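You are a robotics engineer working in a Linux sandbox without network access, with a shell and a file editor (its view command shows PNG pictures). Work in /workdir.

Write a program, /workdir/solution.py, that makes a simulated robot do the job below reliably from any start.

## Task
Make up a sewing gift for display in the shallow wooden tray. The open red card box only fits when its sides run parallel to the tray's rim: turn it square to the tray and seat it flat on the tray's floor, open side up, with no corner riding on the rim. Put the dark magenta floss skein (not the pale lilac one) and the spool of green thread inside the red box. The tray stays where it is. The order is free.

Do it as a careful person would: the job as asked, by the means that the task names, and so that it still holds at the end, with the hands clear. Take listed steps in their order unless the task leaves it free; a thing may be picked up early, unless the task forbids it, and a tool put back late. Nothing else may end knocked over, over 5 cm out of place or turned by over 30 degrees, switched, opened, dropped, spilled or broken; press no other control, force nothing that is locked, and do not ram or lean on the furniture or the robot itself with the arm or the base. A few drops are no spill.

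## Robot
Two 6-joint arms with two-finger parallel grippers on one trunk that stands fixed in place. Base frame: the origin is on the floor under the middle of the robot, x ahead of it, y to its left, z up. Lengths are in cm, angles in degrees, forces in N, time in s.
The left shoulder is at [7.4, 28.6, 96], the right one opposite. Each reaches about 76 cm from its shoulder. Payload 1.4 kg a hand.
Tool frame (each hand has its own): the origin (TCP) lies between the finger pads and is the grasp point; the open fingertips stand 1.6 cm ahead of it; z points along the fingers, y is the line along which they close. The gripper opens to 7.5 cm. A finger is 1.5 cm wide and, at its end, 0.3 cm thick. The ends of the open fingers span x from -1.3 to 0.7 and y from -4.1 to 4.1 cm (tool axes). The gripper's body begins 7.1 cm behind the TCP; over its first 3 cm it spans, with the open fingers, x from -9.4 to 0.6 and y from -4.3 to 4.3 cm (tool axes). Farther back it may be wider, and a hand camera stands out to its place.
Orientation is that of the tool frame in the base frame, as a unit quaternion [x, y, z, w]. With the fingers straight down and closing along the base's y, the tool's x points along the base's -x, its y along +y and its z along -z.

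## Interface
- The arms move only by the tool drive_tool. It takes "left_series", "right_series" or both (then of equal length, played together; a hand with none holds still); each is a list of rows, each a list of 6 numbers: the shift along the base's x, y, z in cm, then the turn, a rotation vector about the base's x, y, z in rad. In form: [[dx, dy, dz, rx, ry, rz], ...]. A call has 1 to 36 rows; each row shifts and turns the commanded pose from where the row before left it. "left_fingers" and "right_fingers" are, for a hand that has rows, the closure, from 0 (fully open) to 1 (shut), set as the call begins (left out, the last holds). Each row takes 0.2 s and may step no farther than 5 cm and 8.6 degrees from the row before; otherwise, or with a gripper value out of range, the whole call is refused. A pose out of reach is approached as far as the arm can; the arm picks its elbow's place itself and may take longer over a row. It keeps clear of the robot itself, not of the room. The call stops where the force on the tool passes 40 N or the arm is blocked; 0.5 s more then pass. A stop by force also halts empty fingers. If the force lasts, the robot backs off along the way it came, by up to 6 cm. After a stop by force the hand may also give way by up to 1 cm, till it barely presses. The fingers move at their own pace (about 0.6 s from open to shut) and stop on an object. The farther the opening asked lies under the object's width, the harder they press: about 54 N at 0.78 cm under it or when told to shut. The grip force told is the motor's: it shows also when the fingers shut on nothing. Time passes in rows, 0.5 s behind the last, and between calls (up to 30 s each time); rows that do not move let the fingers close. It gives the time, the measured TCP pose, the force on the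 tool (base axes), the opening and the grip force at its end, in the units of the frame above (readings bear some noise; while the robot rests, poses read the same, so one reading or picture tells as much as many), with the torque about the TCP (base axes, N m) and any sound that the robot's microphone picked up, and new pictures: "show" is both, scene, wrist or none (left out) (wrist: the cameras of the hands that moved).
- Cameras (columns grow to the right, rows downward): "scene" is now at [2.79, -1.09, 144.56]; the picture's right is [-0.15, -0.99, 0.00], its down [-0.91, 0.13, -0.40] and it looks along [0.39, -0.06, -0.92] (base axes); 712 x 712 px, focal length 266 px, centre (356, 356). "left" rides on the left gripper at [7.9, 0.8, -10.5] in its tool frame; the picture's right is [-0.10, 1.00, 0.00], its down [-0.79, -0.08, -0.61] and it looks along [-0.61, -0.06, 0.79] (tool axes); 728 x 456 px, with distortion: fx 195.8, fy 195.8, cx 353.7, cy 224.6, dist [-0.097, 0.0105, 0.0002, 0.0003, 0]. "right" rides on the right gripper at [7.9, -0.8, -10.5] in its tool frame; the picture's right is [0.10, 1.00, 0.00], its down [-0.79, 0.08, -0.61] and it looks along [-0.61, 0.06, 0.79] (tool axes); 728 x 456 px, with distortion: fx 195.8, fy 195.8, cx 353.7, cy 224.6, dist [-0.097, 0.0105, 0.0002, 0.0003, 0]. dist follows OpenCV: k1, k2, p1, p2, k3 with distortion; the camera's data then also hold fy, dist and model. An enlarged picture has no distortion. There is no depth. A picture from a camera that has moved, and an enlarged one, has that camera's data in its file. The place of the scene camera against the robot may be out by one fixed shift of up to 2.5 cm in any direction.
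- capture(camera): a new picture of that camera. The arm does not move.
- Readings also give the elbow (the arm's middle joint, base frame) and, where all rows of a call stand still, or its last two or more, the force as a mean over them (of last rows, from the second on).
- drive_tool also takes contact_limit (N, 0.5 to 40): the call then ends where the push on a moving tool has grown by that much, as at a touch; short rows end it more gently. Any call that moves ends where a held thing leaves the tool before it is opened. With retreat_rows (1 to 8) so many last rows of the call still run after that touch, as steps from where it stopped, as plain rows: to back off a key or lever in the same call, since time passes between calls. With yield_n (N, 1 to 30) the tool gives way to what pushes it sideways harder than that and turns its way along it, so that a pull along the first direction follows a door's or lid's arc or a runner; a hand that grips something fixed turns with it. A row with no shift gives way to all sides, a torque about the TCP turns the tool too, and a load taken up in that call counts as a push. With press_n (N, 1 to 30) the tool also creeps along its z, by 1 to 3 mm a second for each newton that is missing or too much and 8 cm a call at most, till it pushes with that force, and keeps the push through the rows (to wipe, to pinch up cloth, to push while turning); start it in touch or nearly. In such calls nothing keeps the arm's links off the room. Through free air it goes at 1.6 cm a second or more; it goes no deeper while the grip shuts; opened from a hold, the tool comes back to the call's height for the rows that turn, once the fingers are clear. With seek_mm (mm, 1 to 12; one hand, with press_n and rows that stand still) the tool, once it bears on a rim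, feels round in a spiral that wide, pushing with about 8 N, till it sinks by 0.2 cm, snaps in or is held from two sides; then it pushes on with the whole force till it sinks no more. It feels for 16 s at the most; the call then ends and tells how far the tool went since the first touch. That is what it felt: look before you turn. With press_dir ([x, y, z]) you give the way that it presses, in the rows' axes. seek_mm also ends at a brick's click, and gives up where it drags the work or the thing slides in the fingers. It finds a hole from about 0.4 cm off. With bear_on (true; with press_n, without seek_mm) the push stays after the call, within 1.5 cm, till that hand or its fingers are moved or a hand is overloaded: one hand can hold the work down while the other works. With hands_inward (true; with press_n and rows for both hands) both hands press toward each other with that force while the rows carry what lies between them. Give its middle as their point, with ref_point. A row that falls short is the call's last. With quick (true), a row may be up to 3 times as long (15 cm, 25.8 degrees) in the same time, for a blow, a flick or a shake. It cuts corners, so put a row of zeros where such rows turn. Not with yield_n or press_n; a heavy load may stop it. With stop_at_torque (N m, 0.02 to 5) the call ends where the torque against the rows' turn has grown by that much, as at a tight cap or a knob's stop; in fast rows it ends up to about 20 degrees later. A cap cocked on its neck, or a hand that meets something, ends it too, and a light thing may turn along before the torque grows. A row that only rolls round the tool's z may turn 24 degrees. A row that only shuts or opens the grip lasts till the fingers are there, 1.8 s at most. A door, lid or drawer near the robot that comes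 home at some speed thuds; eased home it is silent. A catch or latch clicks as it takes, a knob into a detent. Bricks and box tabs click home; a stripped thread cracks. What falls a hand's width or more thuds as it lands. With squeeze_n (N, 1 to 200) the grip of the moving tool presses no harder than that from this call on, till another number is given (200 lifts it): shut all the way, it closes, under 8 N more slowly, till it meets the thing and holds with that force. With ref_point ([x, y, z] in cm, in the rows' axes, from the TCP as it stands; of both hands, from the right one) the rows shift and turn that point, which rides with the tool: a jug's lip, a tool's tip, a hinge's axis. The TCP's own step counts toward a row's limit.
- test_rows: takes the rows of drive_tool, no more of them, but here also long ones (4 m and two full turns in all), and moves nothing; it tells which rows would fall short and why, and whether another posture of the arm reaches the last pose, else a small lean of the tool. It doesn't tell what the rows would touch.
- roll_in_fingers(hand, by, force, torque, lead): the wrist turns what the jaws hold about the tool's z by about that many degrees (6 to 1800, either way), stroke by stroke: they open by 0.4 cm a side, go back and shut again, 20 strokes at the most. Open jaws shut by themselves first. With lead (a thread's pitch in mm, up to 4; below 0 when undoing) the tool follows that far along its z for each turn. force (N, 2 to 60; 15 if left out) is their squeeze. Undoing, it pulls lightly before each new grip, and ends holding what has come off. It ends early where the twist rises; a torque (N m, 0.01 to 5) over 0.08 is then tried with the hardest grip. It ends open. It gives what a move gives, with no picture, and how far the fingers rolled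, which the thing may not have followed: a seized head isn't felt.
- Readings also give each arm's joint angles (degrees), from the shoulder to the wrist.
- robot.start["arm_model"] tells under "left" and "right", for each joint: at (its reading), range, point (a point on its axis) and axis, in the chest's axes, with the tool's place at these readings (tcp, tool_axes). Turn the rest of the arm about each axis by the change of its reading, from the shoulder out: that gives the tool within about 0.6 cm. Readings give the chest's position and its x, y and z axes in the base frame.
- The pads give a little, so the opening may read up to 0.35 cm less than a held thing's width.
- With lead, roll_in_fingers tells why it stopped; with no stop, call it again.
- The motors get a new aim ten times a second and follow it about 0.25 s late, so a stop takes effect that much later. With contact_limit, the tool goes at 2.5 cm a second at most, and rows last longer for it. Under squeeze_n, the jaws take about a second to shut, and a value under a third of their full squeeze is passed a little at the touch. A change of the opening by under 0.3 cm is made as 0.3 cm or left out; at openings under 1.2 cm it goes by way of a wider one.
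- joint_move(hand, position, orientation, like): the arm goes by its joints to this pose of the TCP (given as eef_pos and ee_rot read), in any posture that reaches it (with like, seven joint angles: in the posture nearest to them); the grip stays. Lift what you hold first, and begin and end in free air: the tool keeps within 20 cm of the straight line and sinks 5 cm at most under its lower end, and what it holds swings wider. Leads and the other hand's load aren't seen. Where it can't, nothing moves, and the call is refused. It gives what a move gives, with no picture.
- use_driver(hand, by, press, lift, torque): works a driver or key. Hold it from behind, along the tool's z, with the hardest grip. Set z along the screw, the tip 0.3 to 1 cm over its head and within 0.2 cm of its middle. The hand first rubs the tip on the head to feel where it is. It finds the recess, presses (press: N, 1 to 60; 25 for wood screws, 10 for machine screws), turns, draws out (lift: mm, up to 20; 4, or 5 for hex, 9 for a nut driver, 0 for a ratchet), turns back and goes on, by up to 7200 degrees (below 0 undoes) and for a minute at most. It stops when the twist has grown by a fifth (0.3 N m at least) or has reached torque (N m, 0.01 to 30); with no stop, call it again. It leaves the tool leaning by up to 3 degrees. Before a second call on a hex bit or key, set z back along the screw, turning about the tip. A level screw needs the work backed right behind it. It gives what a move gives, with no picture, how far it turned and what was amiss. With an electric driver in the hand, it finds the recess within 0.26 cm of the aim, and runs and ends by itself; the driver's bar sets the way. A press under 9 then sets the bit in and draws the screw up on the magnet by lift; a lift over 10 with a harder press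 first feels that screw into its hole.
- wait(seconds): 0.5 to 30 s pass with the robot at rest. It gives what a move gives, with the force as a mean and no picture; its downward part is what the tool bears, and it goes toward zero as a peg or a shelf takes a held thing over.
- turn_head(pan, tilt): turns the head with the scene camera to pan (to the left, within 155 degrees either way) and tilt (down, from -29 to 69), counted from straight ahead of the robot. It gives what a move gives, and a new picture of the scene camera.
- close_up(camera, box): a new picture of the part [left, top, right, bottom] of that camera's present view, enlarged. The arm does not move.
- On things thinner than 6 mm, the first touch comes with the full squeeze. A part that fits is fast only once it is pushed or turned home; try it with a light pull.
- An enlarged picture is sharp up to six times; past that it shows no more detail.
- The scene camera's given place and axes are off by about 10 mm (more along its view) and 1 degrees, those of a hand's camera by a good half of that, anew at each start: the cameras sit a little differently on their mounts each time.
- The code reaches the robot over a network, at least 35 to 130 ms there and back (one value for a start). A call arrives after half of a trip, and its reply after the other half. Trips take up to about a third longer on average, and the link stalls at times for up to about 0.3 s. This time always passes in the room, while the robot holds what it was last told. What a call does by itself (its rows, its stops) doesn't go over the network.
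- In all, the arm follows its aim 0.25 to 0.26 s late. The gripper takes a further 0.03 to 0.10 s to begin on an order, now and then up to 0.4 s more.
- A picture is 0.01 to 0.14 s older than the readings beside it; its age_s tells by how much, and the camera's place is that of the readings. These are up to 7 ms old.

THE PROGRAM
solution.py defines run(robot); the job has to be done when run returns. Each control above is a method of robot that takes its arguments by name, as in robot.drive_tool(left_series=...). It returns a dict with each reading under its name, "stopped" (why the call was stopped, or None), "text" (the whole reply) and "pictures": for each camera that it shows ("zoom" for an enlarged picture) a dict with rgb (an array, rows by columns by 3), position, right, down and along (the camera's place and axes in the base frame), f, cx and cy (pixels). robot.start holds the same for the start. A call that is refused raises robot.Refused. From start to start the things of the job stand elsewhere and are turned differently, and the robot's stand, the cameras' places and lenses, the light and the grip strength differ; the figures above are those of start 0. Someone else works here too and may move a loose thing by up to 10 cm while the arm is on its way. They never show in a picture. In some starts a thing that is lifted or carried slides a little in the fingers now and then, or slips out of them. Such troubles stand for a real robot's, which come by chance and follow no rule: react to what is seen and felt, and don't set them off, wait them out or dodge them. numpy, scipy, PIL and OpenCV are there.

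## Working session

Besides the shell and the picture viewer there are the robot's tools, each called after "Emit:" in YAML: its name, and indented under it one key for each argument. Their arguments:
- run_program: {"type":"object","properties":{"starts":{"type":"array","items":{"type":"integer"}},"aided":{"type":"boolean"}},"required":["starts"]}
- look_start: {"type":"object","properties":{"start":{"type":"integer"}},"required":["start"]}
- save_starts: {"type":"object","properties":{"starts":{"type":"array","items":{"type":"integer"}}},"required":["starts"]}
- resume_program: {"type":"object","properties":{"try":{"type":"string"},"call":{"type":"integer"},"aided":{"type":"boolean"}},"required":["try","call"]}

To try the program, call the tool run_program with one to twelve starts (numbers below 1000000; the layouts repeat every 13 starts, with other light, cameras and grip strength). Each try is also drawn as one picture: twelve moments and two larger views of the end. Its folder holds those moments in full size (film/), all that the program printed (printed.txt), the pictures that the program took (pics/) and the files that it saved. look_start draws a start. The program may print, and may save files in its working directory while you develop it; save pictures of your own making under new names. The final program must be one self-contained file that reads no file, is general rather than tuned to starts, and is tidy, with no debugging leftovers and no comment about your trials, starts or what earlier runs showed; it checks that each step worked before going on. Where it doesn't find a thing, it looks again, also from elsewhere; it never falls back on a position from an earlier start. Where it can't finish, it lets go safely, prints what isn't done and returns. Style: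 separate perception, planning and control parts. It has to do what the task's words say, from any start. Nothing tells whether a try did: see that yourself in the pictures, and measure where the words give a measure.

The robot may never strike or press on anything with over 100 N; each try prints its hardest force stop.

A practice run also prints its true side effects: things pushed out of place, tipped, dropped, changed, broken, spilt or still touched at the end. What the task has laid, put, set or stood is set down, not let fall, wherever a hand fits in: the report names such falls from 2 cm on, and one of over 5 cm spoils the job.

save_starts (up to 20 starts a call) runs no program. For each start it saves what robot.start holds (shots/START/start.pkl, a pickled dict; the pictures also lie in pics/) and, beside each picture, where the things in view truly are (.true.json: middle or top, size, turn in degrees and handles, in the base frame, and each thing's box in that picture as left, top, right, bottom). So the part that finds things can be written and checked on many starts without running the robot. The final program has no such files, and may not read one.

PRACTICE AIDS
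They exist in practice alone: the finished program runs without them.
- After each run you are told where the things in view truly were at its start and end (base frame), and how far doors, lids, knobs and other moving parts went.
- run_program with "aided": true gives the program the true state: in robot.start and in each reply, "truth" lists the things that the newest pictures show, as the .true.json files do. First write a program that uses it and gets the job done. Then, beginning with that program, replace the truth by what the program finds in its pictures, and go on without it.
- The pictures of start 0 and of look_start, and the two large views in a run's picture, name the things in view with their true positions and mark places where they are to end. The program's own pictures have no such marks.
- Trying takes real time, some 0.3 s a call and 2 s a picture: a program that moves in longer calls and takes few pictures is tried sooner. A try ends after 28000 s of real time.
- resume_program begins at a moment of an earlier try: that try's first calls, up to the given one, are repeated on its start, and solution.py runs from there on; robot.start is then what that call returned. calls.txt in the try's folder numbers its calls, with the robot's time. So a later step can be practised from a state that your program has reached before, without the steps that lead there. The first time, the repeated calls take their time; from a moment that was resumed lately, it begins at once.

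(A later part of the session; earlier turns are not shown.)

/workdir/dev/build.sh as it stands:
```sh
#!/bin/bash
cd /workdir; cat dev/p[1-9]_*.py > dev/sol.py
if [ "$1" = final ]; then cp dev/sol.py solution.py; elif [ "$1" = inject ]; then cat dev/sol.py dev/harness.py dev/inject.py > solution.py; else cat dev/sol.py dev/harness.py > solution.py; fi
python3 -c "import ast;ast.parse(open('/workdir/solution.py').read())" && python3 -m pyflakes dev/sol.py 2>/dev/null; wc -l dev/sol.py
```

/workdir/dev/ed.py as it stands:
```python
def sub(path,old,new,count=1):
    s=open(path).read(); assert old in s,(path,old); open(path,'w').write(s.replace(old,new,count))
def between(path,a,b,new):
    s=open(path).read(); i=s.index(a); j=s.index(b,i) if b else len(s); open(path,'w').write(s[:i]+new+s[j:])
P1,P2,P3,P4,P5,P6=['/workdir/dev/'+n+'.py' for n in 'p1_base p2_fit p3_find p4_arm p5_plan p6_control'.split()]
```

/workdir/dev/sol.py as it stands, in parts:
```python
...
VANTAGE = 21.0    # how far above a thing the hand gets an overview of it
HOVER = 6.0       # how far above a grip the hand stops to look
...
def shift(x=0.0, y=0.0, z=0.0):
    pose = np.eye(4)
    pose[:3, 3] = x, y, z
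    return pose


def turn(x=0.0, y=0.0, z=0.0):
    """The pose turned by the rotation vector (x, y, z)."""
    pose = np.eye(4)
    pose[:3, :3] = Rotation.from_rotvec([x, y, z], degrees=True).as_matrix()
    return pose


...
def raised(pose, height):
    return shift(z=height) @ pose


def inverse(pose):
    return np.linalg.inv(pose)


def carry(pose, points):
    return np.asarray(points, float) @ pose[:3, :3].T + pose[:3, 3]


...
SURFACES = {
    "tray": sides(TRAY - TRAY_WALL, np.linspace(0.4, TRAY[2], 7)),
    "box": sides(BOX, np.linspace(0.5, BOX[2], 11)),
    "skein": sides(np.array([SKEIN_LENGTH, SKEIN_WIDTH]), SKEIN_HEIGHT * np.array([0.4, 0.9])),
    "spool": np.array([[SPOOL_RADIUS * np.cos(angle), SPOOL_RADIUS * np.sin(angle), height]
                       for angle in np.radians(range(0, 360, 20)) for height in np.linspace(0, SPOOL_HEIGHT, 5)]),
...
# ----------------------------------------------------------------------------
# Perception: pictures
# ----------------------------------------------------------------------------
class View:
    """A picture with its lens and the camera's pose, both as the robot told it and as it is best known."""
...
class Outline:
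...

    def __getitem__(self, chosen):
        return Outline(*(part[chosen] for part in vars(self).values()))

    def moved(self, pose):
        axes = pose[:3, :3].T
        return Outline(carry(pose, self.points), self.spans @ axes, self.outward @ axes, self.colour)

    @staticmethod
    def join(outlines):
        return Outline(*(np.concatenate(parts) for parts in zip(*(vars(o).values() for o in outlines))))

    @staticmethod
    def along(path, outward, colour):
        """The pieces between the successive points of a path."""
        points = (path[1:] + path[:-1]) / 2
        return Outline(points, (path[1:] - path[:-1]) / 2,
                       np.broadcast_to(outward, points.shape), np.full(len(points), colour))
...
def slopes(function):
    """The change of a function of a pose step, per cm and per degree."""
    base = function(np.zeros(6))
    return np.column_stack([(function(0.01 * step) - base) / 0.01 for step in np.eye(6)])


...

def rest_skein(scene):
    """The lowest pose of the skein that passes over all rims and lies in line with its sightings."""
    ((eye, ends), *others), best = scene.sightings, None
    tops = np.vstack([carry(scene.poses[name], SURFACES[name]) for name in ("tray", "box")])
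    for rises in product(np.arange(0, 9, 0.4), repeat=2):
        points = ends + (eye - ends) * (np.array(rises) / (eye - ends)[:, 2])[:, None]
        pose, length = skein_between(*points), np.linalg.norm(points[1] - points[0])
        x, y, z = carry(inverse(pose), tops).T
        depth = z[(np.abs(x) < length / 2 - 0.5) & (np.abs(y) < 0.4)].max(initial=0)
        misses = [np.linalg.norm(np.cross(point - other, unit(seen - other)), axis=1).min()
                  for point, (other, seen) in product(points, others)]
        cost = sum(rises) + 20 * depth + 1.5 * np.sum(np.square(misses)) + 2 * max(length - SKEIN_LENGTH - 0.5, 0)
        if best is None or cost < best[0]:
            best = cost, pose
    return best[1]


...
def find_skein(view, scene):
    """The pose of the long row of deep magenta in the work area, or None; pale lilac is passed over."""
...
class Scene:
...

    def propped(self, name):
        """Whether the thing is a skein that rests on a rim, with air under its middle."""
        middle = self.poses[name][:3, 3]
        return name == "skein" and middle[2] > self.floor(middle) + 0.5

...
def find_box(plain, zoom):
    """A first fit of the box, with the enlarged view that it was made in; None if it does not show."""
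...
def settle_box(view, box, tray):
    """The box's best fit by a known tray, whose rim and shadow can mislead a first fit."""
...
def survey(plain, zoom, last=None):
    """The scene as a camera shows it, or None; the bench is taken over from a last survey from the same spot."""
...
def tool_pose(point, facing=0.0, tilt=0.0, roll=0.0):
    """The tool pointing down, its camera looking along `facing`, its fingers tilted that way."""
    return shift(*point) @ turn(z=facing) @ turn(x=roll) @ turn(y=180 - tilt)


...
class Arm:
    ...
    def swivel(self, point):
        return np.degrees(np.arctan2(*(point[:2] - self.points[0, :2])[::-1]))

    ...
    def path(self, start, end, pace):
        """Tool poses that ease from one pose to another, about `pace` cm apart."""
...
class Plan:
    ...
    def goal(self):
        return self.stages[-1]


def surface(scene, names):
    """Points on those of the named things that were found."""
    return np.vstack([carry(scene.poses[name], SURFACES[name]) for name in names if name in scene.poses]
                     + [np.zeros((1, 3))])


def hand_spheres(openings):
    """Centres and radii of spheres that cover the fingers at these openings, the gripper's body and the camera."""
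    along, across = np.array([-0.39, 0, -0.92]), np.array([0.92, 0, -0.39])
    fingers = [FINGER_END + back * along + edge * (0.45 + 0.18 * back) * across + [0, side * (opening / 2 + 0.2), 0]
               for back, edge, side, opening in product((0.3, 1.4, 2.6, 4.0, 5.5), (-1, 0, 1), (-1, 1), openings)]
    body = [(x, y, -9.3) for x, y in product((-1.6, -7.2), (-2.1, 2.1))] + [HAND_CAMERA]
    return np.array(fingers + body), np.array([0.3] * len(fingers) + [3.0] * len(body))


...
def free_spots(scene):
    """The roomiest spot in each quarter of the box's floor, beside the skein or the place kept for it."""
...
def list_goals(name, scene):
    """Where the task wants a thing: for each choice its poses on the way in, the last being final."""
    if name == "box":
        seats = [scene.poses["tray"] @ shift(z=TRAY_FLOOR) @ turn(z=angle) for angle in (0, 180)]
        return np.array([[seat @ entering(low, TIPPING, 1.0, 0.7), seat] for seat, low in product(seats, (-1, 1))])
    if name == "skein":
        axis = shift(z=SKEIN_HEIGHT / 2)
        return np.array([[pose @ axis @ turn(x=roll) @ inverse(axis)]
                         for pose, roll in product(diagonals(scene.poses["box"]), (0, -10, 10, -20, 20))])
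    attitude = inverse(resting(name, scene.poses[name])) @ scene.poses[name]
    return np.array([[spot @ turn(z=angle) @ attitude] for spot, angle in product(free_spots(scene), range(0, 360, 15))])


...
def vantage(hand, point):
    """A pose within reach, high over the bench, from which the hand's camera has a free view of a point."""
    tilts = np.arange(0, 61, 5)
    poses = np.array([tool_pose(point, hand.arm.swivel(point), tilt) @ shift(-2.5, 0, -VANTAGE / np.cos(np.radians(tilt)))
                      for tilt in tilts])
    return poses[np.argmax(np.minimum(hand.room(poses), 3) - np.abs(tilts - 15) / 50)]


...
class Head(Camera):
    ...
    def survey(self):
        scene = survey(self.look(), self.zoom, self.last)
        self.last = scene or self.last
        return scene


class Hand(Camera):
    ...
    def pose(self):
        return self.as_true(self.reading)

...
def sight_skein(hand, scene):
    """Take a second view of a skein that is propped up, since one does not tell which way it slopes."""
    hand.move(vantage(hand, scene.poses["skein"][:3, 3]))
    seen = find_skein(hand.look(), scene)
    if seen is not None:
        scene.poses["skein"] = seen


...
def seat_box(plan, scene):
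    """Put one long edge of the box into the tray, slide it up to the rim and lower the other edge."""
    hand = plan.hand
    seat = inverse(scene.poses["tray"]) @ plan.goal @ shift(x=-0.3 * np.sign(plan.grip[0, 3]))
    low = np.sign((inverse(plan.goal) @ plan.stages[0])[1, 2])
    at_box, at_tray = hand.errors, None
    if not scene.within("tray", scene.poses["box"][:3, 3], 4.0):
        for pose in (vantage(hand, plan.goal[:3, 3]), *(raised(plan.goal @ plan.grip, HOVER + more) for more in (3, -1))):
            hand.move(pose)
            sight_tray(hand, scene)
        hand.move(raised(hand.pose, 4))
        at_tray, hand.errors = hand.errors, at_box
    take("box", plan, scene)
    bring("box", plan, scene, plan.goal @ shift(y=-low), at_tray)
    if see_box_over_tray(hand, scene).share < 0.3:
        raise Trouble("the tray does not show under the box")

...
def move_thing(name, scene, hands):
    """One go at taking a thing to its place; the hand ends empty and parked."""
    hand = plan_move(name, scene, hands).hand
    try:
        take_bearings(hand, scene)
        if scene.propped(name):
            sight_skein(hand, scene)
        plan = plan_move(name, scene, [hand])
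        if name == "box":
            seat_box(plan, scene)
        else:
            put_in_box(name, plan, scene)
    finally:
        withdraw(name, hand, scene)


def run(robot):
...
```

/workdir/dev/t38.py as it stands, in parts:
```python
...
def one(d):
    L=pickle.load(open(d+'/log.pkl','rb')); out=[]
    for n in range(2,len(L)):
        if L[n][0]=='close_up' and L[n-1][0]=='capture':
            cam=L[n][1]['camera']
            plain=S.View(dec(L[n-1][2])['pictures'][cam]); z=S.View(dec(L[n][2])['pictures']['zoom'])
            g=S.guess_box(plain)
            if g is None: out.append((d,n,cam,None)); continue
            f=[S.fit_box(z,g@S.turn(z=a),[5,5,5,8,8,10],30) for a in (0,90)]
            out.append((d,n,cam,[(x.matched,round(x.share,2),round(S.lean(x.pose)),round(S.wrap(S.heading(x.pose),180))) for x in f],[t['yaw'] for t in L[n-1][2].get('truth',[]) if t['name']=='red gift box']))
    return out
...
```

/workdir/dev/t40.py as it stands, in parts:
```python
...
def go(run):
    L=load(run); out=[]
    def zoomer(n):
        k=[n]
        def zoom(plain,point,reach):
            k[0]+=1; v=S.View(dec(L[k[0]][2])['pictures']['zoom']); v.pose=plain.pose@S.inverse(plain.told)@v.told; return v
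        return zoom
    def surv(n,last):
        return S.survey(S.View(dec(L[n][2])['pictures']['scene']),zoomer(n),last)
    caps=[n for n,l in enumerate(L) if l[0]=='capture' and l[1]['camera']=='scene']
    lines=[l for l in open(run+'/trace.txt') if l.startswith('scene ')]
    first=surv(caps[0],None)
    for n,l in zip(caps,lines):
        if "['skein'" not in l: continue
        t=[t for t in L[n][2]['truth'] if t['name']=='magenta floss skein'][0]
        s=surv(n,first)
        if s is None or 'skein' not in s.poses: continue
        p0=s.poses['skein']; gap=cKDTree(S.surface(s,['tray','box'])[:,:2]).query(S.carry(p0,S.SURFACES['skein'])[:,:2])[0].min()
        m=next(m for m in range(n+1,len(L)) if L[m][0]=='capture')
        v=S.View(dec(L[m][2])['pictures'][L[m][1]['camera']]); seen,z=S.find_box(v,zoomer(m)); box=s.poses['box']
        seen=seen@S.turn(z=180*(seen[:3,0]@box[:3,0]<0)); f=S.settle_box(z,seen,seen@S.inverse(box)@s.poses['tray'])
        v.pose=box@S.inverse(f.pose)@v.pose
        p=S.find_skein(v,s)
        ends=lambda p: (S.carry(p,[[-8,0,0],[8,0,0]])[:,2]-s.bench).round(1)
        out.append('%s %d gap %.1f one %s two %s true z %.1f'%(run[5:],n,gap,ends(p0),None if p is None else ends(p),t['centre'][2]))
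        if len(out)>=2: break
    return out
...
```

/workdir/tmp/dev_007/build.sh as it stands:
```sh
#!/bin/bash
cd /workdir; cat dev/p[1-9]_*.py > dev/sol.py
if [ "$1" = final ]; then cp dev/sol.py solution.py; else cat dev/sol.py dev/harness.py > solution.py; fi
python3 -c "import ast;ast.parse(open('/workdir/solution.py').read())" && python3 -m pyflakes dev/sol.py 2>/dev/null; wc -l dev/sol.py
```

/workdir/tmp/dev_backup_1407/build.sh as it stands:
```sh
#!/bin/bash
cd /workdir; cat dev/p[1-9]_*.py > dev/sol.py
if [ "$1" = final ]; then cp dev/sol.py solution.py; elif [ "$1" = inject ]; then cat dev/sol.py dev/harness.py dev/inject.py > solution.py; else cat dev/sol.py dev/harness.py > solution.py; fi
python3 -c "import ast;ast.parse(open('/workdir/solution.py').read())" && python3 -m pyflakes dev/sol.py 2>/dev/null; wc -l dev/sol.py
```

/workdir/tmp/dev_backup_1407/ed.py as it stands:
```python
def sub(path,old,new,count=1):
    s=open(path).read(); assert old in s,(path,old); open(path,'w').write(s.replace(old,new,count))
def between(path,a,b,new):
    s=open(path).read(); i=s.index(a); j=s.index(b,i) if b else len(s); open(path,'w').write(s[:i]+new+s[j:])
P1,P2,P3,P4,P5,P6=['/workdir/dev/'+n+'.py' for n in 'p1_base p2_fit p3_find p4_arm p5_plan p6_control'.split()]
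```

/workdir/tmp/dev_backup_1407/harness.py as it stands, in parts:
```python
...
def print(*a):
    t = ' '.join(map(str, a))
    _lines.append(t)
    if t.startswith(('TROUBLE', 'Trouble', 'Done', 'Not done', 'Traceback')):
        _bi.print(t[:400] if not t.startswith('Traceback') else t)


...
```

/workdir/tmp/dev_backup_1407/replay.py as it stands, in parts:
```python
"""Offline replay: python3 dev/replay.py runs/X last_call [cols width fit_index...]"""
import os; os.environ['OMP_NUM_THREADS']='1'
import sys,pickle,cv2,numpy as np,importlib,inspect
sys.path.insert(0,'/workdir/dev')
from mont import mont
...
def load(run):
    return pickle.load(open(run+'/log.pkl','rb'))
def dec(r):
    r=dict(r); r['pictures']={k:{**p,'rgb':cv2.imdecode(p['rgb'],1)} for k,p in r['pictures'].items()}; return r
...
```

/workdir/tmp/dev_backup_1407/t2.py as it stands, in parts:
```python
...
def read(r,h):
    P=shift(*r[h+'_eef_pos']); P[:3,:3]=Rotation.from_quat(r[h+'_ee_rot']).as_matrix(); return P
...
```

```bash
cd /workdir && cat > dev/t41.py <<'E'
import os; os.environ['OMP_NUM_THREADS']='1'
import sys,pickle,glob,re,numpy as np,inspect
sys.path.insert(0,'/workdir/dev')
from replay import *
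import sol as S
from multiprocessing import Pool
src=inspect.getsource(S.rest_skein); R={}
for w in (1.5,3,6):
    d=dict(vars(S)); exec(src.replace('1.5 * np.sum','%s * np.sum'%w),d); R[w]=d['rest_skein']
def go(run):
    L=load(run); out=[]
    def zoomer(n):
        k=[n]
        def zoom(plain,point,reach):
            k[0]+=1; v=S.View(dec(L[k[0]][2])['pictures']['zoom']); v.pose=plain.pose@S.inverse(plain.told)@v.told; return v
        return zoom
    def surv(n,last):
        return S.survey(S.View(dec(L[n][2])['pictures']['scene']),zoomer(n),last)
    caps=[n for n,l in enumerate(L) if l[0]=='capture' and l[1]['camera']=='scene']
    lines=[l for l in open(run+'/trace.txt') if l.startswith('scene ')]
    first=surv(caps[0],None)
    for n,l in zip(caps,lines):
        if "['skein'" not in l: continue
        t=[t for t in L[n][2]['truth'] if t['name']=='magenta floss skein'][0]
        s=surv(n,first)
        if s is None or 'skein' not in s.poses: continue
        ms=[m for m in range(n+1,len(L)) if L[m][0]=='capture']; m=ms[0]; cam=L[m][1]['camera']
        v=S.View(dec(L[m][2])['pictures'][cam]); seen,z=S.find_box(v,zoomer(m)); box=s.poses['box']
        seen=seen@S.turn(z=180*(seen[:3,0]@box[:3,0]<0)); f=S.settle_box(z,seen,seen@S.inverse(box)@s.poses['tray'])
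        if t['centre'][2]>77.5 or 1:
            v2=S.View(dec(L[ms[1]][2])['pictures'][cam]); v2.pose=box@S.inverse(f.pose)@v2.pose
        if S.find_skein(v2,s) is None: out.append(run+' none'); continue
        b=[t for t in L[n][2]['truth'] if t['name']=='red gift box'][0]
        off=np.array(b['centre'])-S.carry(s.poses['box'],[0,0,1.75])
        ends=lambda p: (S.carry(p,[[-8,0,0],[8,0,0]])[:,2]-s.bench).round(1)
        out.append('%s %d true z %.1f | '%(run[5:],n,t['centre'][2])+' | '.join('%s %s'%(ends(p),(S.carry(p,[0,0,.45])+off-t['centre']).round(1)) for p in (R[w](s) for w in R)))
        if len(out)>=2: break
    return out
res=sum(Pool(2).map(go,sorted(glob.glob('runs/01[89]_*'))),[])
print('\n'.join(sorted(res,key=lambda l:l.split('true z')[-1])))
E
python3 dev/t41.py
```

```text
019_start95 102 true z 76.1 | [0.  0.4] [ 0.2 -0.   0.3] | [0.  0.8] [ 0.1 -0.1  0.5] | [0.  1.2] [-0.1 -0.1  0.7]
018_start96 71 true z 76.7 | [-0. -0.] [ 0.3  0.2 -0.4] | [-0. -0.] [ 0.3  0.2 -0.4] | [-0.   0.4] [ 0.1  0.1 -0.2]
019_start91 73 true z 76.7 | [-0. -0.] [ 0.4  0.2 -0.5] | [-0. -0.] [ 0.4  0.2 -0.5] | [-0. -0.] [ 0.4  0.2 -0.5]
018_start98 70 true z 76.7 | [-0. -0.] [ 0.8  0.3 -0.4] | [-0. -0.] [ 0.8  0.3 -0.4] | [-0. -0.] [ 0.8  0.3 -0.4]
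019_start95 76 true z 76.7 | [-0. -0.] [-0.1  0.1 -0.5] | [0.  1.2] [-0.3 -0.1  0.1] | [0.  1.2] [-0.3 -0.1  0.1]
018_start94 70 true z 76.7 | [0.  0.4] [ 0.5  0.2 -0.3] | [0.  0.4] [ 0.5  0.2 -0.3] | [0.  0.8] [ 0.4  0.1 -0.1]
019_start94 70 true z 76.7 | [0.  0.4] [ 0.5  0.2 -0.3] | [0.  0.8] [ 0.3  0.1 -0.1] | [0.  0.8] [ 0.3  0.1 -0.1]
018_start95 94 true z 76.7 | [0.  0.4] [-0.2  0.  -0.3] | [0.  0.8] [-0.3 -0.  -0.1] | [0.  1.2] [-0.4 -0.1  0.1]
019_start89 72 true z 76.7 | [0.  0.8] [ 0.1  0.  -0.1] | [0.  0.8] [ 0.1  0.  -0.1] | [0.  1.2] [-0.  -0.1  0.1]
019_start82 75 true z 76.7 | [0.  0.8] [0.  0.1 0.1] | [0.  1.2] [-0.1  0.   0.3] | [0.1 1.9] [-0.3 -0.1  0.7]
019_start96 76 true z 76.7 | [0. 0.] [ 0.3  0.2 -0.4] | [0. 0.] [ 0.3  0.2 -0.4] | [-0.   0.4] [ 0.1  0.1 -0.2]
018_start93 71 true z 76.7 | [0. 0.] [-0.1  0.1 -0.4] | [0. 0.] [-0.1  0.1 -0.4] | [0. 0.] [-0.1  0.1 -0.4]
018_start97 81 true z 76.7 | [0.4 0.8] [-0.5  0.2  0.1] | [0.8 0.8] [-0.6  0.   0.3] | [0.8 1.2] [-0.8 -0.1  0.5]
019_start87 68 true z 76.7 | [0.8 0. ] [-0.   0.1 -0.1] | [1.9 0.1] [-0.5 -0.2  0.5] | [2.6 0.2] [-0.8 -0.3  0.9]
018_start87 73 true z 76.7 | [0.8 0. ] [-0.1  0.2 -0. ] | [1.9 0.1] [-0.5 -0.1  0.6] | [2.6 0.2] [-0.8 -0.2  1. ]
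019_start66 74 true z 76.7 | [0.8 0.4] [ 0.1 -0.2  0.3] | [1.2 0.8] [-0.1 -0.4  0.7] | [1.2 0.8] [-0.1 -0.4  0.7]
018_start97 68 true z 76.7 | [0.8 1.2] [-0.8 -0.2  0.5] | [0.8 1.2] [-0.8 -0.2  0.5] | [0.8 1.2] [-0.8 -0.2  0.5]
018_start90 69 true z 76.7 | [1.2 0.8] [-0.7 -0.3  0.5] | [1.6 0.8] [-0.8 -0.4  0.7] | [1.6 0.8] [-0.8 -0.4  0.7]
019_start87 100 true z 77.9 | [4.4 0.1] [0.1 0.1 0.6] | [4.4 0.1] [0.1 0.1 0.6] | [4.7 0.1] [0.  0.1 0.8]
018_start94 100 true z 79.0 | [ 5.3 -0. ] [ 0.2  0.  -0.2] | [ 5.3 -0. ] [ 0.2  0.  -0.2] | [ 5.3 -0. ] [ 0.2  0.  -0.2]
019_start91 99 true z 79.0 | [4.7 0.5] [ 0.2  0.2 -0.2] | [4.7 0.5] [ 0.2  0.2 -0.2] | [4.7 0.5] [ 0.2  0.2 -0.2]
018_start93 99 true z 79.1 | [4.7 0.5] [ 0.1  0.2 -0.2] | [4.7 0.5] [ 0.1  0.2 -0.2] | [4.7 0.5] [ 0.1  0.2 -0.2]
019_start82 102 true z 79.2 | [0.5 4.7] [ 0.4  0.5 -0.2] | [0.5 4.7] [ 0.4  0.5 -0.2] | [0.5 4.7] [ 0.4  0.5 -0.2]
019_start89 98 true z 79.3 | [5.6 0.8] [ 0.1 -0.2  0.1] | [5.6 0.8] [ 0.1 -0.2  0.1] | [5.6 0.8] [ 0.1 -0.2  0.1]
018_start98 98 true z 79.4 | [0.9 6.8] [0.1 0.1 0.7] | [0.9 6.8] [0.1 0.1 0.7] | [0.9 6.8] [0.1 0.1 0.7]
018_start95 123 true z 79.5 | [1.5 6.6] [-0.5  0.2  0.8] | [0.9 6.8] [-0.3  0.2  0.6] | [0.9 6.8] [-0.3  0.2  0.6]
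018_start90 95 true z 79.7 | [0.9 6.4] [0.3 0.2 0.1] | [0.9 6.4] [0.3 0.2 0.1] | [0.9 6.4] [0.3 0.2 0.1]
018_start96 98 true z 79.8 | [4.4 4. ] [-0.1  0.1  0.7] | [4.4 4. ] [-0.1  0.1  0.7] | [4.4 4. ] [-0.1  0.1  0.7]
018_start87 104 true z 79.8 | [5.1 2.9] [-0.1 -0.   0.5] | [5.1 2.9] [-0.1 -0.   0.5] | [5.1 2.9] [-0.1 -0.   0.5]
019_start94 101 true z 80.0 | [4.  4.4] [0.4 0.3 0.4] | [4.  4.4] [0.4 0.3 0.4] | [4.  4.4] [0.4 0.3 0.4]
019_start96 105 true z 80.0 | [4.4 4. ] [-0.1 -0.   0.5] | [4.4 4. ] [-0.1 -0.   0.5] | [4.4 4. ] [-0.1 -0.   0.5]
019_start66 100 true z 80.1 | [4. 4.] [-0.   0.4  0.2] | [4.  4.4] [-0.1  0.4  0.4] | [4.  4.4] [-0.1  0.4  0.4]
```

```bash
cd /workdir && PYTHONPATH=dev python3 - <<'E'
from ed import *
sub(P3,'''    ((eye, ends), *others), best = scene.sightings, None
    tops = np.vstack([carry(scene.poses[name], SURFACES[name]) for name in ("tray", "box")])
''','''    ((eye, ends), *others), best = scene.sightings, None
    tops = scene.surface(["tray", "box"])
''')
sub(P3,'''    def propped(self, name):''','''    def surface(self, names):
        """Points on those of the named things that were found."""
        return np.vstack([carry(self.poses[name], SURFACES[name]) for name in names if name in self.poses]
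                         + [np.zeros((1, 3))])

    def by_rim(self, name):
        """Whether the thing lies so near the tray's rim or the box's walls that it may rest on them."""
        rims = cKDTree(self.surface(["tray", "box"])[:, :2])
        return rims.query(self.surface([name])[:-1, :2])[0].min() < 2.0

    def propped(self, name):''')
between(P5,'def surface(scene, names):','def hand_spheres','')
s=open(P5).read().replace('surface(scene, ','scene.surface('); open(P5,'w').write(s)
sub(P6,'''        if scene.propped(name):
            sight_skein''','''        if name == "skein" and scene.by_rim(name):
            sight_skein''')
sub(P6,'"""Take a second view of a skein that is propped up, since one does not tell which way it slopes."""','"""Take a second view of a skein that may be propped up, since one does not tell how it slopes."""')
# long lines
sub(P5,'''    return np.array([[spot @ turn(z=angle) @ attitude] for spot, angle in product(free_spots(scene), range(0, 360, 15))])''',
'''    return np.array([[spot @ turn(z=angle) @ attitude]
                     for spot, angle in product(free_spots(scene), range(0, 360, 15))])''')
sub(P5,'''    poses = np.array([tool_pose(point, hand.arm.swivel(point), tilt) @ shift(-2.5, 0, -VANTAGE / np.cos(np.radians(tilt)))
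                      for tilt in tilts])''','''    poses = np.array([tool_pose(point, hand.arm.swivel(point), tilt) @ shift(-2.5, 0, -distance)
                      for tilt, distance in zip(tilts, VANTAGE / np.cos(np.radians(tilts)))])''')
sub(P6,'''        for pose in (vantage(hand, plan.goal[:3, 3]), *(raised(plan.goal @ plan.grip, HOVER + more) for more in (3, -1))):
''','''        grip = plan.goal @ plan.grip
        for pose in (vantage(hand, plan.goal[:3, 3]), raised(grip, HOVER + 3), raised(grip, HOVER - 1)):
''')
between(P2,'    def moved(self, pose):','    @staticmethod\n    def join','')
E
grep -n "surface\|\.moved" dev/p[1-6]_*.py
```

```text
dev/p3_find.py:174:    tops = scene.surface(["tray", "box"])
dev/p3_find.py:306:    def surface(self, names):
dev/p3_find.py:313:        rims = cKDTree(self.surface(["tray", "box"])[:, :2])
dev/p3_find.py:314:        return rims.query(self.surface([name])[:-1, :2])[0].min() < 2.0
dev/p5_plan.py:127:    at_pick = scene.surface(others)
dev/p5_plan.py:128:    at_goal = scene.surface([other for other in others if (name, other) != ("box", "tray")])
dev/p5_plan.py:129:    loose = cKDTree(scene.surface([other for other in others if name != "box" and other in ("skein", "spool")]))
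dev/p5_plan.py:159:    points = scene.surface([other for other in SURFACES if other != name])
```

```bash
cd /workdir && python3 -c "
import numpy as np; from scipy.spatial import cKDTree
print(cKDTree(np.zeros((0,3))).query(np.ones((2,4,3)))[0], cKDTree(np.zeros((0,3))).query(np.ones((0,4,3)),distance_upper_bound=5)[0].shape)" && PYTHONPATH=dev python3 - <<'E'
from ed import *
sub(P3,'''        return np.vstack([carry(self.poses[name], SURFACES[name]) for name in names if name in self.poses]
                         + [np.zeros((1, 3))])''','''        found = [carry(self.poses[name], SURFACES[name]) for name in names if name in self.poses]
        return np.vstack([np.zeros((0, 3)), *found])''')
sub(P3,'self.surface([name])[:-1, :2]','self.surface([name])[:, :2]')
E
dev/build.sh inject; awk 'length>120{print FILENAME":"FNR": "length}' dev/p[1-6]_*.py; python3 dev/t36.py
```

```text
[[inf inf inf inf]
 [inf inf inf inf]] (0, 4)
1647 dev/sol.py
76 70 2.0
011_start40 spool rr cost 0.8 1.6 t 1.3 DIFF grip [  0.  -1.   0. -23.  -9. -39.] goal [-3.  9.  0.  0.  0.  0.] room 12.1 5.3 -> 14.0 4.7
011_start44 spool rr cost 0.0 0.0 t 0.4 DIFF grip [ 0. -0.  0. -0. -0. -0.] goal [-0.  0.  0.  0.  0. -0.] room 4.9 5.6 -> 4.9 5.4
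011_start46 spool rr cost 0.0 0.0 t 1.0 DIFF grip [ 0.  0.  0.  0. -0. -0.] goal [ 0.  0.  0.  0. -0. -0.] room 3.4 5.0 -> 3.4 4.9
011_start47 spool rr cost 0.0 0.0 t 0.8 DIFF grip [-0. -0.  0.  0. -0.  0.] goal [0. 0. 0. 0. 0. 0.] room 6.4 5.3 -> 6.4 5.1
012_start57 spool ll cost 0.2 0.2 t 0.9 DIFF grip [ 0.  0.  0. -0. -0. -0.] goal [ 0. -0. -0. -0.  0. 15.] room 4.6 10.3 -> 4.6 11.1
012_start62 spool rr cost 0.2 0.2 t 0.7 DIFF grip [-0. -0. -0.  0.  0.  0.] goal [ 0.  0.  0. -0.  0.  0.] room 4.2 5.0 -> 4.2 4.8
```

```bash
cd /workdir && dev/build.sh && tail -3 solution.py
```

```text
1647 dev/sol.py
    print('cpu', _time.process_time())
    open('trace.txt', 'w').write('\n'.join(_lines) + '\n')
    _pk.dump(log.log, open('log.pkl', 'wb'))
```

Emit:
run_program:
  starts: [100,101,102,103,104,105,106,107,108,109,110,111]

```text
start 100: the program ran to its end; ended at 271 s after 151 calls; force stops 0; side effects: none; picture: runs/020_start100/film.png
truly, at the start (base frame, cm): red gift box middle [53.5, -33.2, 77.7], turned -159.0 degrees; floss tray top [51.5, 3.3, 76.3], turned -150.0 degrees; magenta floss skein middle [65.7, 29.7, 76.7], turned 69.0 degrees; red gift box top [53.5, -33.2, 76.1], turned -159.0 degrees; thread spool middle [54.7, -14.0, 78.1], turned 36.0 degrees; floss tray middle [51.5, 3.3, 77.1], turned -150.0 degrees
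truly, at the end (base frame, cm): red gift box middle [52.1, 3.2, 78.1], turned -150.0 degrees; floss tray top [51.5, 3.3, 76.3], turned -150.0 degrees; magenta floss skein middle [52.1, 3.3, 77.2], turned 34.0 degrees; red gift box top [52.1, 3.2, 76.5], turned -150.0 degrees; thread spool middle [47.3, 0.4, 78.7], turned 36.0 degrees
truly, parts that move: cut bead organiser lid turns from 0 (shut) to 180 (open) degrees: 180 at the start, 180 to 180 on the way, 180 at the end; seed bead organiser lid turns from 0 (shut) to 180 (open) degrees: 180 at the start, 180 to 180 on the way, 180 at the end; light box power button slides from 0 (shut) to 2 (open) mm: -0 at the start, -0 to -0 on the way, -0 at the end; small hoop thumbscrew turns from 0 (shut) to 1440 (open) degrees: 0 at the start, 0 to 0 on the way, 0 at the end; lint roller drum turns from 0 (shut) to 360 (open) degrees: -0 at the start, -0 to -0 on the way, -0 at the end
Done: the box is seated in the tray, with the skein and the spool in it.

start 101: the program ran to its end; ended at 244 s after 142 calls; force stops 0; side effects: none; picture: runs/020_start101/film.png
truly, at the start (base frame, cm): red gift box middle [49.3, -22.2, 77.7], turned -113.0 degrees; floss tray top [53.5, 4.0, 76.3], turned -90.0 degrees; magenta floss skein middle [46.3, 27.4, 76.7], turned -136.0 degrees; red gift box top [49.3, -22.2, 76.1], turned -113.0 degrees; thread spool middle [36.9, -17.5, 78.1], turned -124.0 degrees; floss tray middle [53.5, 4.0, 77.1], turned -90.0 degrees; order card middle [39.5, -77.5, 76.0], turned -93.0 degrees; brown gift box lid middle [52.5, -78.0, 79.0], turned -90.0 degrees
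truly, at the end (base frame, cm): red gift box middle [53.5, 4.5, 78.1], turned -90.0 degrees; floss tray top [53.5, 4.0, 76.3], turned -90.0 degrees; magenta floss skein middle [53.6, 4.7, 77.2], turned 175.0 degrees; red gift box top [53.5, 4.5, 76.5], turned -90.0 degrees; thread spool middle [51.1, 1.6, 78.7], turned -109.0 degrees; order card middle [39.5, -77.5, 76.0], turned -93.0 degrees
truly, parts that move: seed bead organiser lid turns from 0 (shut) to 180 (open) degrees: 180 at the start, 180 to 180 on the way, 180 at the end; lint roller drum turns from 0 (shut) to 360 (open) degrees: -0 at the start, -0 to -0 on the way, -0 at the end; cut bead organiser lid turns from 0 (shut) to 180 (open) degrees: 180 at the start, 180 to 180 on the way, 180 at the end; spray bottle trigger turns from 0 (shut) to 20 (open) degrees: -0 at the start, -0 to -0 on the way, -0 at the end; light box power button slides from 0 (shut) to 2 (open) mm: -0 at the start, -0 to -0 on the way, -0 at the end; small hoop thumbscrew turns from 0 (shut) to 1440 (open) degrees: 0 at the start, 0 to 0 on the way, 0 at the end
Done: the box is seated in the tray, with the skein and the spool in it.

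start 102: the program ran to its end; ended at 237 s after 136 calls; force stops 0; side effects: none; picture: runs/020_start102/film.png
truly, at the start (base frame, cm): red gift box middle [51.4, -33.3, 77.7], turned -82.0 degrees; floss tray top [53.5, 4.0, 76.3], turned -90.0 degrees; magenta floss skein middle [46.1, 27.9, 76.7], turned -173.0 degrees; red gift box top [51.4, -33.3, 76.1], turned -82.0 degrees; thread spool middle [41.5, 9.2, 78.1], turned -92.0 degrees; floss tray middle [53.5, 4.0, 77.1], turned -90.0 degrees; order card middle [39.5, -77.5, 76.0], turned -93.0 degrees; brown gift box lid middle [52.5, -78.0, 79.0], turned -90.0 degrees
truly, at the end (base frame, cm): red gift box middle [53.6, 4.2, 78.1], turned -90.0 degrees; floss tray top [53.5, 4.0, 76.3], turned -90.0 degrees; magenta floss skein middle [53.9, 4.1, 77.2], turned 174.0 degrees; red gift box top [53.6, 4.2, 76.5], turned -90.0 degrees; thread spool middle [49.0, 4.1, 78.7], turned -92.0 degrees; order card middle [39.5, -77.5, 76.0], turned -93.0 degrees
truly, parts that move: seed bead organiser lid turns from 0 (shut) to 180 (open) degrees: 180 at the start, 180 to 180 on the way, 180 at the end; lint roller drum turns from 0 (shut) to 360 (open) degrees: -0 at the start, -0 to -0 on the way, -0 at the end; cut bead organiser lid turns from 0 (shut) to 180 (open) degrees: 180 at the start, 180 to 180 on the way, 180 at the end; spray bottle trigger turns from 0 (shut) to 20 (open) degrees: -0 at the start, -0 to -0 on the way, -0 at the end; light box power button slides from 0 (shut) to 2 (open) mm: -0 at the start, -0 to -0 on the way, -0 at the end; small hoop thumbscrew turns from 0 (shut) to 1440 (open) degrees: 0 at the start, 0 to 0 on the way, 0 at the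 end
Done: the box is seated in the tray, with the skein and the spool in it.

start 103: the program ran to its end; ended at 231 s after 133 calls; force stops 0; side effects: none; picture: runs/020_start103/film.png
truly, at the start (base frame, cm): red gift box middle [52.4, -26.6, 77.7], turned -106.0 degrees; floss tray top [53.1, -0.9, 76.3], turned 86.0 degrees; magenta floss skein middle [50.2, 28.3, 76.7], turned 130.0 degrees; red gift box top [52.4, -26.6, 76.1], turned -106.0 degrees; thread spool middle [40.5, -16.1, 78.1], turned 149.0 degrees; floss tray middle [53.1, -0.9, 77.1], turned 86.0 degrees; order card middle [39.5, -77.5, 76.0], turned -93.0 degrees
truly, at the end (base frame, cm): red gift box middle [53.5, -0.8, 78.1], turned -94.0 degrees; floss tray top [53.1, -0.9, 76.3], turned 86.0 degrees; magenta floss skein middle [53.8, -0.7, 77.2], turned 170.0 degrees; red gift box top [53.5, -0.8, 76.5], turned -94.0 degrees; thread spool middle [50.2, -3.9, 78.7], turned 145.0 degrees; order card middle [39.5, -77.5, 76.0], turned -93.0 degrees
truly, parts that move: seed bead organiser lid turns from 0 (shut) to 180 (open) degrees: 180 at the start, 180 to 180 on the way, 180 at the end; lint roller drum turns from 0 (shut) to 360 (open) degrees: -0 at the start, -0 to -0 on the way, -0 at the end; cut bead organiser lid turns from 0 (shut) to 180 (open) degrees: 180 at the start, 180 to 180 on the way, 180 at the end; spray bottle trigger turns from 0 (shut) to 20 (open) degrees: -0 at the start, -0 to -0 on the way, -0 at the end; light box power button slides from 0 (shut) to 2 (open) mm: -0 at the start, -0 to -0 on the way, -0 at the end
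Done: the box is seated in the tray, with the skein and the spool in it.

start 104: the program ran to its end; ended at 265 s after 166 calls; force stops 0; side effects: none; picture: runs/020_start104/film.png
truly, at the start (base frame, cm): red gift box middle [45.9, -28.7, 77.7], turned -78.0 degrees; floss tray top [53.5, -1.0, 76.3], turned -90.0 degrees; magenta floss skein middle [48.7, 22.9, 76.7], turned 6.0 degrees; red gift box top [45.9, -28.7, 76.1], turned -78.0 degrees; thread spool middle [42.7, -16.0, 78.1], turned 58.0 degrees; floss tray middle [53.5, -1.0, 77.1], turned -90.0 degrees
truly, at the end (base frame, cm): red gift box middle [53.7, -0.9, 78.1], turned -91.0 degrees; floss tray top [53.5, -1.0, 76.3], turned -90.0 degrees; magenta floss skein middle [54.2, -0.8, 77.2], turned -5.0 degrees; red gift box top [53.7, -0.9, 76.5], turned -91.0 degrees; thread spool middle [50.9, -4.4, 78.7], turned 56.0 degrees
truly, parts that move: seed bead organiser lid turns from 0 (shut) to 180 (open) degrees: 180 at the start, 180 to 180 on the way, 180 at the end; lint roller drum turns from 0 (shut) to 360 (open) degrees: -0 at the start, -0 to -0 on the way, -0 at the end; cut bead organiser lid turns from 0 (shut) to 180 (open) degrees: 180 at the start, 180 to 180 on the way, 180 at the end; light box power button slides from 0 (shut) to 2 (open) mm: -0 at the start, -0 to -0 on the way, -0 at the end; small hoop thumbscrew turns from 0 (shut) to 1440 (open) degrees: 0 at the start, 0 to 0 on the way, 0 at the end
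Trouble with the box: the box does not show where it was. Looking again.
Done: the box is seated in the tray, with the skein and the spool in it.

start 105: the program ran to its end; ended at 263 s after 150 calls; force stops 0; side effects: none; picture: runs/020_start105/film.png
truly, at the start (base frame, cm): red gift box middle [44.7, -31.4, 77.7], turned 37.0 degrees; floss tray top [44.7, 11.1, 76.3], turned -110.0 degrees; magenta floss skein middle [45.4, 36.4, 76.7], turned 28.0 degrees; red gift box top [44.7, -31.4, 76.1], turned 37.0 degrees; thread spool middle [47.8, -17.9, 78.1], turned 27.0 degrees; floss tray middle [44.7, 11.1, 77.1], turned -110.0 degrees
truly, at the end (base frame, cm): red gift box middle [44.8, 11.5, 78.1], turned 69.0 degrees; floss tray top [44.7, 11.1, 76.3], turned -110.0 degrees; magenta floss skein middle [45.2, 11.2, 77.2], turned 74.0 degrees; red gift box top [44.8, 11.5, 76.5], turned 69.0 degrees; thread spool middle [43.8, 15.9, 78.7], turned 18.0 degrees; floss tray middle [44.7, 11.1, 77.1], turned -110.0 degrees; order card middle [39.5, -77.5, 76.0], turned -93.0 degrees
truly, parts that move: seed bead organiser lid turns from 0 (shut) to 180 (open) degrees: 180 at the start, 180 to 180 on the way, 180 at the end; lint roller drum turns from 0 (shut) to 360 (open) degrees: -0 at the start, -0 to -0 on the way, -0 at the end; cut bead organiser lid turns from 0 (shut) to 180 (open) degrees: 180 at the start, 180 to 180 on the way, 180 at the end; light box power button slides from 0 (shut) to 2 (open) mm: -0 at the start, -0 to -0 on the way, -0 at the end
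Trouble with the spool: the spool does not show where it was. Looking again.
Done: the box is seated in the tray, with the skein and the spool in it.

start 106: the program ran to its end; ended at 229 s after 141 calls; force stops 0; side effects: none; picture: runs/020_start106/film.png
truly, at the start (base frame, cm): red gift box middle [42.1, -22.3, 77.7], turned 30.0 degrees; floss tray top [53.5, 4.0, 76.3], turned -90.0 degrees; magenta floss skein middle [44.7, 36.0, 76.7], turned 45.0 degrees; red gift box top [42.1, -22.3, 76.1], turned 30.0 degrees; thread spool middle [40.2, 5.3, 78.1], turned 19.0 degrees; floss tray middle [53.5, 4.0, 77.1], turned -90.0 degrees; order card middle [39.5, -77.5, 76.0], turned -93.0 degrees
truly, at the end (base frame, cm): red gift box middle [53.5, 4.3, 78.1], turned 90.0 degrees; floss tray top [53.4, 4.0, 76.3], turned -90.0 degrees; magenta floss skein middle [53.4, 4.1, 77.2], turned -6.0 degrees; red gift box top [53.5, 4.3, 76.5], turned 90.0 degrees; thread spool middle [50.6, 1.6, 78.7], turned 19.0 degrees; order card middle [39.5, -77.5, 76.0], turned -93.0 degrees
truly, parts that move: seed bead organiser lid turns from 0 (shut) to 180 (open) degrees: 180 at the start, 180 to 180 on the way, 180 at the end; lint roller drum turns from 0 (shut) to 360 (open) degrees: -0 at the start, -0 to -0 on the way, -0 at the end; cut bead organiser lid turns from 0 (shut) to 180 (open) degrees: 180 at the start, 180 to 180 on the way, 180 at the end; spray bottle trigger turns from 0 (shut) to 20 (open) degrees: -0 at the start, -0 to -0 on the way, -0 at the end; small hoop thumbscrew turns from 0 (shut) to 1440 (open) degrees: 0 at the start, 0 to 0 on the way, 0 at the end; light box power button slides from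 0 (shut) to 2 (open) mm: -0 at the start, -0 to -0 on the way, -0 at the end
Done: the box is seated in the tray, with the skein and the spool in it.

start 107: the program ran to its end; ended at 236 s after 144 calls; force stops 0; side effects: none; picture: runs/020_start107/film.png
truly, at the start (base frame, cm): red gift box middle [48.7, -31.4, 77.7], turned 99.0 degrees; floss tray top [58.5, -1.0, 76.3], turned -90.0 degrees; magenta floss skein middle [57.9, 26.4, 76.7], turned -160.0 degrees; red gift box top [48.7, -31.4, 76.1], turned 99.0 degrees; thread spool middle [50.7, -16.5, 78.1], turned 141.0 degrees; floss tray middle [58.5, -1.0, 77.1], turned -90.0 degrees; order card middle [44.5, -82.5, 76.0], turned -93.0 degrees
truly, at the end (base frame, cm): red gift box middle [58.7, -1.0, 78.1], turned 90.0 degrees; floss tray top [58.5, -1.0, 76.3], turned -90.0 degrees; magenta floss skein middle [59.5, -0.8, 77.2], turned 175.0 degrees; red gift box top [58.7, -1.0, 76.5], turned 90.0 degrees; thread spool middle [56.0, -4.6, 78.7], turned 142.0 degrees
truly, parts that move: cut bead organiser lid turns from 0 (shut) to 180 (open) degrees: 180 at the start, 180 to 180 on the way, 180 at the end; seed bead organiser lid turns from 0 (shut) to 180 (open) degrees: 180 at the start, 180 to 180 on the way, 180 at the end; light box power button slides from 0 (shut) to 2 (open) mm: -0 at the start, -0 to -0 on the way, -0 at the end; small hoop thumbscrew turns from 0 (shut) to 1440 (open) degrees: 0 at the start, 0 to 0 on the way, 0 at the end; lint roller drum turns from 0 (shut) to 360 (open) degrees: -0 at the start, -0 to -0 on the way, -0 at the end
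Done: the box is seated in the tray, with the skein and the spool in it.

start 108: the program ran to its end; ended at 275 s after 154 calls; force stops 0; side effects: none; picture: runs/020_start108/film.png
truly, at the start (base frame, cm): red gift box middle [47.6, -22.4, 77.7], turned 40.0 degrees; floss tray top [55.8, 3.6, 76.3], turned 1.0 degrees; magenta floss skein middle [47.7, 29.4, 76.7], turned -112.0 degrees; red gift box top [47.6, -22.4, 76.1], turned 40.0 degrees; thread spool middle [40.7, 6.0, 78.1], turned -21.0 degrees; floss tray middle [55.8, 3.6, 77.1], turned 1.0 degrees; order card middle [44.5, -72.5, 76.0], turned -93.0 degrees
truly, at the end (base frame, cm): red gift box middle [56.7, 3.2, 78.1], turned -179.0 degrees; floss tray top [55.8, 3.5, 76.3], turned 1.0 degrees; magenta floss skein middle [56.8, 3.2, 77.2], turned -177.0 degrees; thread spool middle [52.1, 3.3, 78.7], turned -20.0 degrees; order card middle [44.5, -72.5, 76.0], turned -93.0 degrees
truly, parts that move: seed bead organiser lid turns from 0 (shut) to 180 (open) degrees: 180 at the start, 180 to 180 on the way, 180 at the end; cut bead organiser lid turns from 0 (shut) to 180 (open) degrees: 180 at the start, 180 to 180 on the way, 180 at the end; spray bottle trigger turns from 0 (shut) to 20 (open) degrees: -0 at the start, -0 to -0 on the way, -0 at the end; light box power button slides from 0 (shut) to 2 (open) mm: -0 at the start, -0 to -0 on the way, -0 at the end
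Trouble with the skein: the skein is no longer where it was. Looking again.
Done: the box is seated in the tray, with the skein and the spool in it.

start 109: the program ran to its end; ended at 245 s after 149 calls; force stops 0; side effects: none; picture: runs/020_start109/film.png
truly, at the start (base frame, cm): red gift box middle [47.0, -30.6, 77.7], turned 23.0 degrees; floss tray top [52.8, 4.2, 76.3], turned -92.0 degrees; magenta floss skein middle [54.0, 36.7, 76.7], turned 58.0 degrees; red gift box top [47.0, -30.6, 76.1], turned 23.0 degrees; thread spool middle [36.3, -17.2, 78.1], turned 79.0 degrees; floss tray middle [52.8, 4.2, 77.1], turned -92.0 degrees; order card middle [39.5, -77.5, 76.0], turned -93.0 degrees
truly, at the end (base frame, cm): red gift box middle [53.1, 4.5, 78.1], turned 87.0 degrees; floss tray top [52.8, 4.2, 76.3], turned -92.0 degrees; magenta floss skein middle [52.9, 4.2, 77.2], turned -8.0 degrees; red gift box top [53.1, 4.5, 76.5], turned 87.0 degrees; thread spool middle [49.8, 2.2, 78.7], turned 91.0 degrees; order card middle [39.5, -77.5, 76.0], turned -93.0 degrees
truly, parts that move: seed bead organiser lid turns from 0 (shut) to 180 (open) degrees: 180 at the start, 180 to 180 on the way, 180 at the end; lint roller drum turns from 0 (shut) to 360 (open) degrees: -0 at the start, -0 to -0 on the way, -0 at the end; cut bead organiser lid turns from 0 (shut) to 180 (open) degrees: 180 at the start, 180 to 180 on the way, 180 at the end; spray bottle trigger turns from 0 (shut) to 20 (open) degrees: -0 at the start, -0 to -0 on the way, -0 at the end; light box power button slides from 0 (shut) to 2 (open) mm: -0 at the start, -0 to -0 on the way, -0 at the end; small hoop thumbscrew turns from 0 (shut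) to 1440 (open) degrees: 0 at the start, 0 to 0 on the way, 0 at the end
Done: the box is seated in the tray, with the skein and the spool in it.

start 110: the program ran to its end; ended at 273 s after 161 calls; force stops 0; side effects: none; picture: runs/020_start110/film.png
truly, at the start (base frame, cm): red gift box middle [50.6, -24.5, 77.7], turned -74.0 degrees; floss tray top [43.4, 10.5, 76.3], turned -35.0 degrees; magenta floss skein middle [55.5, 37.2, 76.7], turned -4.0 degrees; red gift box top [50.6, -24.5, 76.1], turned -74.0 degrees; thread spool middle [43.3, -5.5, 78.1], turned 4.0 degrees; floss tray middle [43.4, 10.5, 77.1], turned -35.0 degrees; order card middle [39.5, -77.5, 76.0], turned -93.0 degrees; brown gift box lid middle [52.5, -78.0, 79.0], turned -90.0 degrees
truly, at the end (base frame, cm): red gift box middle [44.1, 9.9, 78.1], turned -35.0 degrees; floss tray top [43.4, 10.4, 76.3], turned -35.0 degrees; magenta floss skein middle [44.1, 9.6, 77.2], turned -30.0 degrees; red gift box top [44.1, 9.9, 76.5], turned -35.0 degrees; thread spool middle [39.7, 10.1, 78.7], turned -2.0 degrees; order card middle [39.5, -77.5, 76.0], turned -93.0 degrees; floss tray middle [43.4, 10.4, 77.1], turned -35.0 degrees
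truly, parts that move: seed bead organiser lid turns from 0 (shut) to 180 (open) degrees: 180 at the start, 180 to 180 on the way, 180 at the end; lint roller drum turns from 0 (shut) to 360 (open) degrees: -0 at the start, -0 to -0 on the way, -0 at the end; cut bead organiser lid turns from 0 (shut) to 180 (open) degrees: 180 at the start, 180 to 180 on the way, 180 at the end; spray bottle trigger turns from 0 (shut) to 20 (open) degrees: -0 at the start, -0 to -0 on the way, -0 at the end; light box power button slides from 0 (shut) to 2 (open) mm: -0 at the start, -0 to -0 on the way, -0 at the end; small hoop thumbscrew turns from 0 (shut) to 1440 (open) degrees: 0 at the start, 0 to 0 on the way, 0 at the end
Trouble with the box: the box does not show where it was. Looking again.
Done: the box is seated in the tray, with the skein and the spool in it.

start 111: the program ran to its end; ended at 246 s after 144 calls; force stops 0; side effects: none; picture: runs/020_start111/film.png
truly, at the start (base frame, cm): red gift box middle [44.9, -33.3, 77.7], turned -31.0 degrees; floss tray top [53.5, -1.0, 76.3], turned -90.0 degrees; magenta floss skein middle [49.7, 28.7, 76.7], turned 170.0 degrees; red gift box top [44.9, -33.3, 76.1], turned -31.0 degrees; thread spool middle [37.4, -7.2, 78.1], turned -128.0 degrees; floss tray middle [53.5, -1.0, 77.1], turned -90.0 degrees; order card middle [39.5, -82.5, 76.0], turned -93.0 degrees
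truly, at the end (base frame, cm): red gift box middle [53.7, -0.8, 78.1], turned -90.0 degrees; floss tray top [53.5, -1.0, 76.3], turned -90.0 degrees; magenta floss skein middle [53.9, -0.4, 77.2], turned 176.0 degrees; red gift box top [53.7, -0.8, 76.5], turned -90.0 degrees; thread spool middle [51.5, -4.1, 78.7], turned -128.0 degrees
truly, parts that move: seed bead organiser lid turns from 0 (shut) to 180 (open) degrees: 180 at the start, 180 to 180 on the way, 180 at the end; lint roller drum turns from 0 (shut) to 360 (open) degrees: -0 at the start, -0 to -0 on the way, -0 at the end; cut bead organiser lid turns from 0 (shut) to 180 (open) degrees: 180 at the start, 180 to 180 on the way, 180 at the end; spray bottle trigger turns from 0 (shut) to 20 (open) degrees: -0 at the start, -0 to -0 on the way, -0 at the end; light box power button slides from 0 (shut) to 2 (open) mm: -0 at the start, -0 to -0 on the way, -0 at the end; small hoop thumbscrew turns from 0 (shut) to 1440 (open) degrees: 0 at the start, 0 to 0 on the way, 0 at the end
Done: the box is seated in the tray, with the skein and the spool in it.
```

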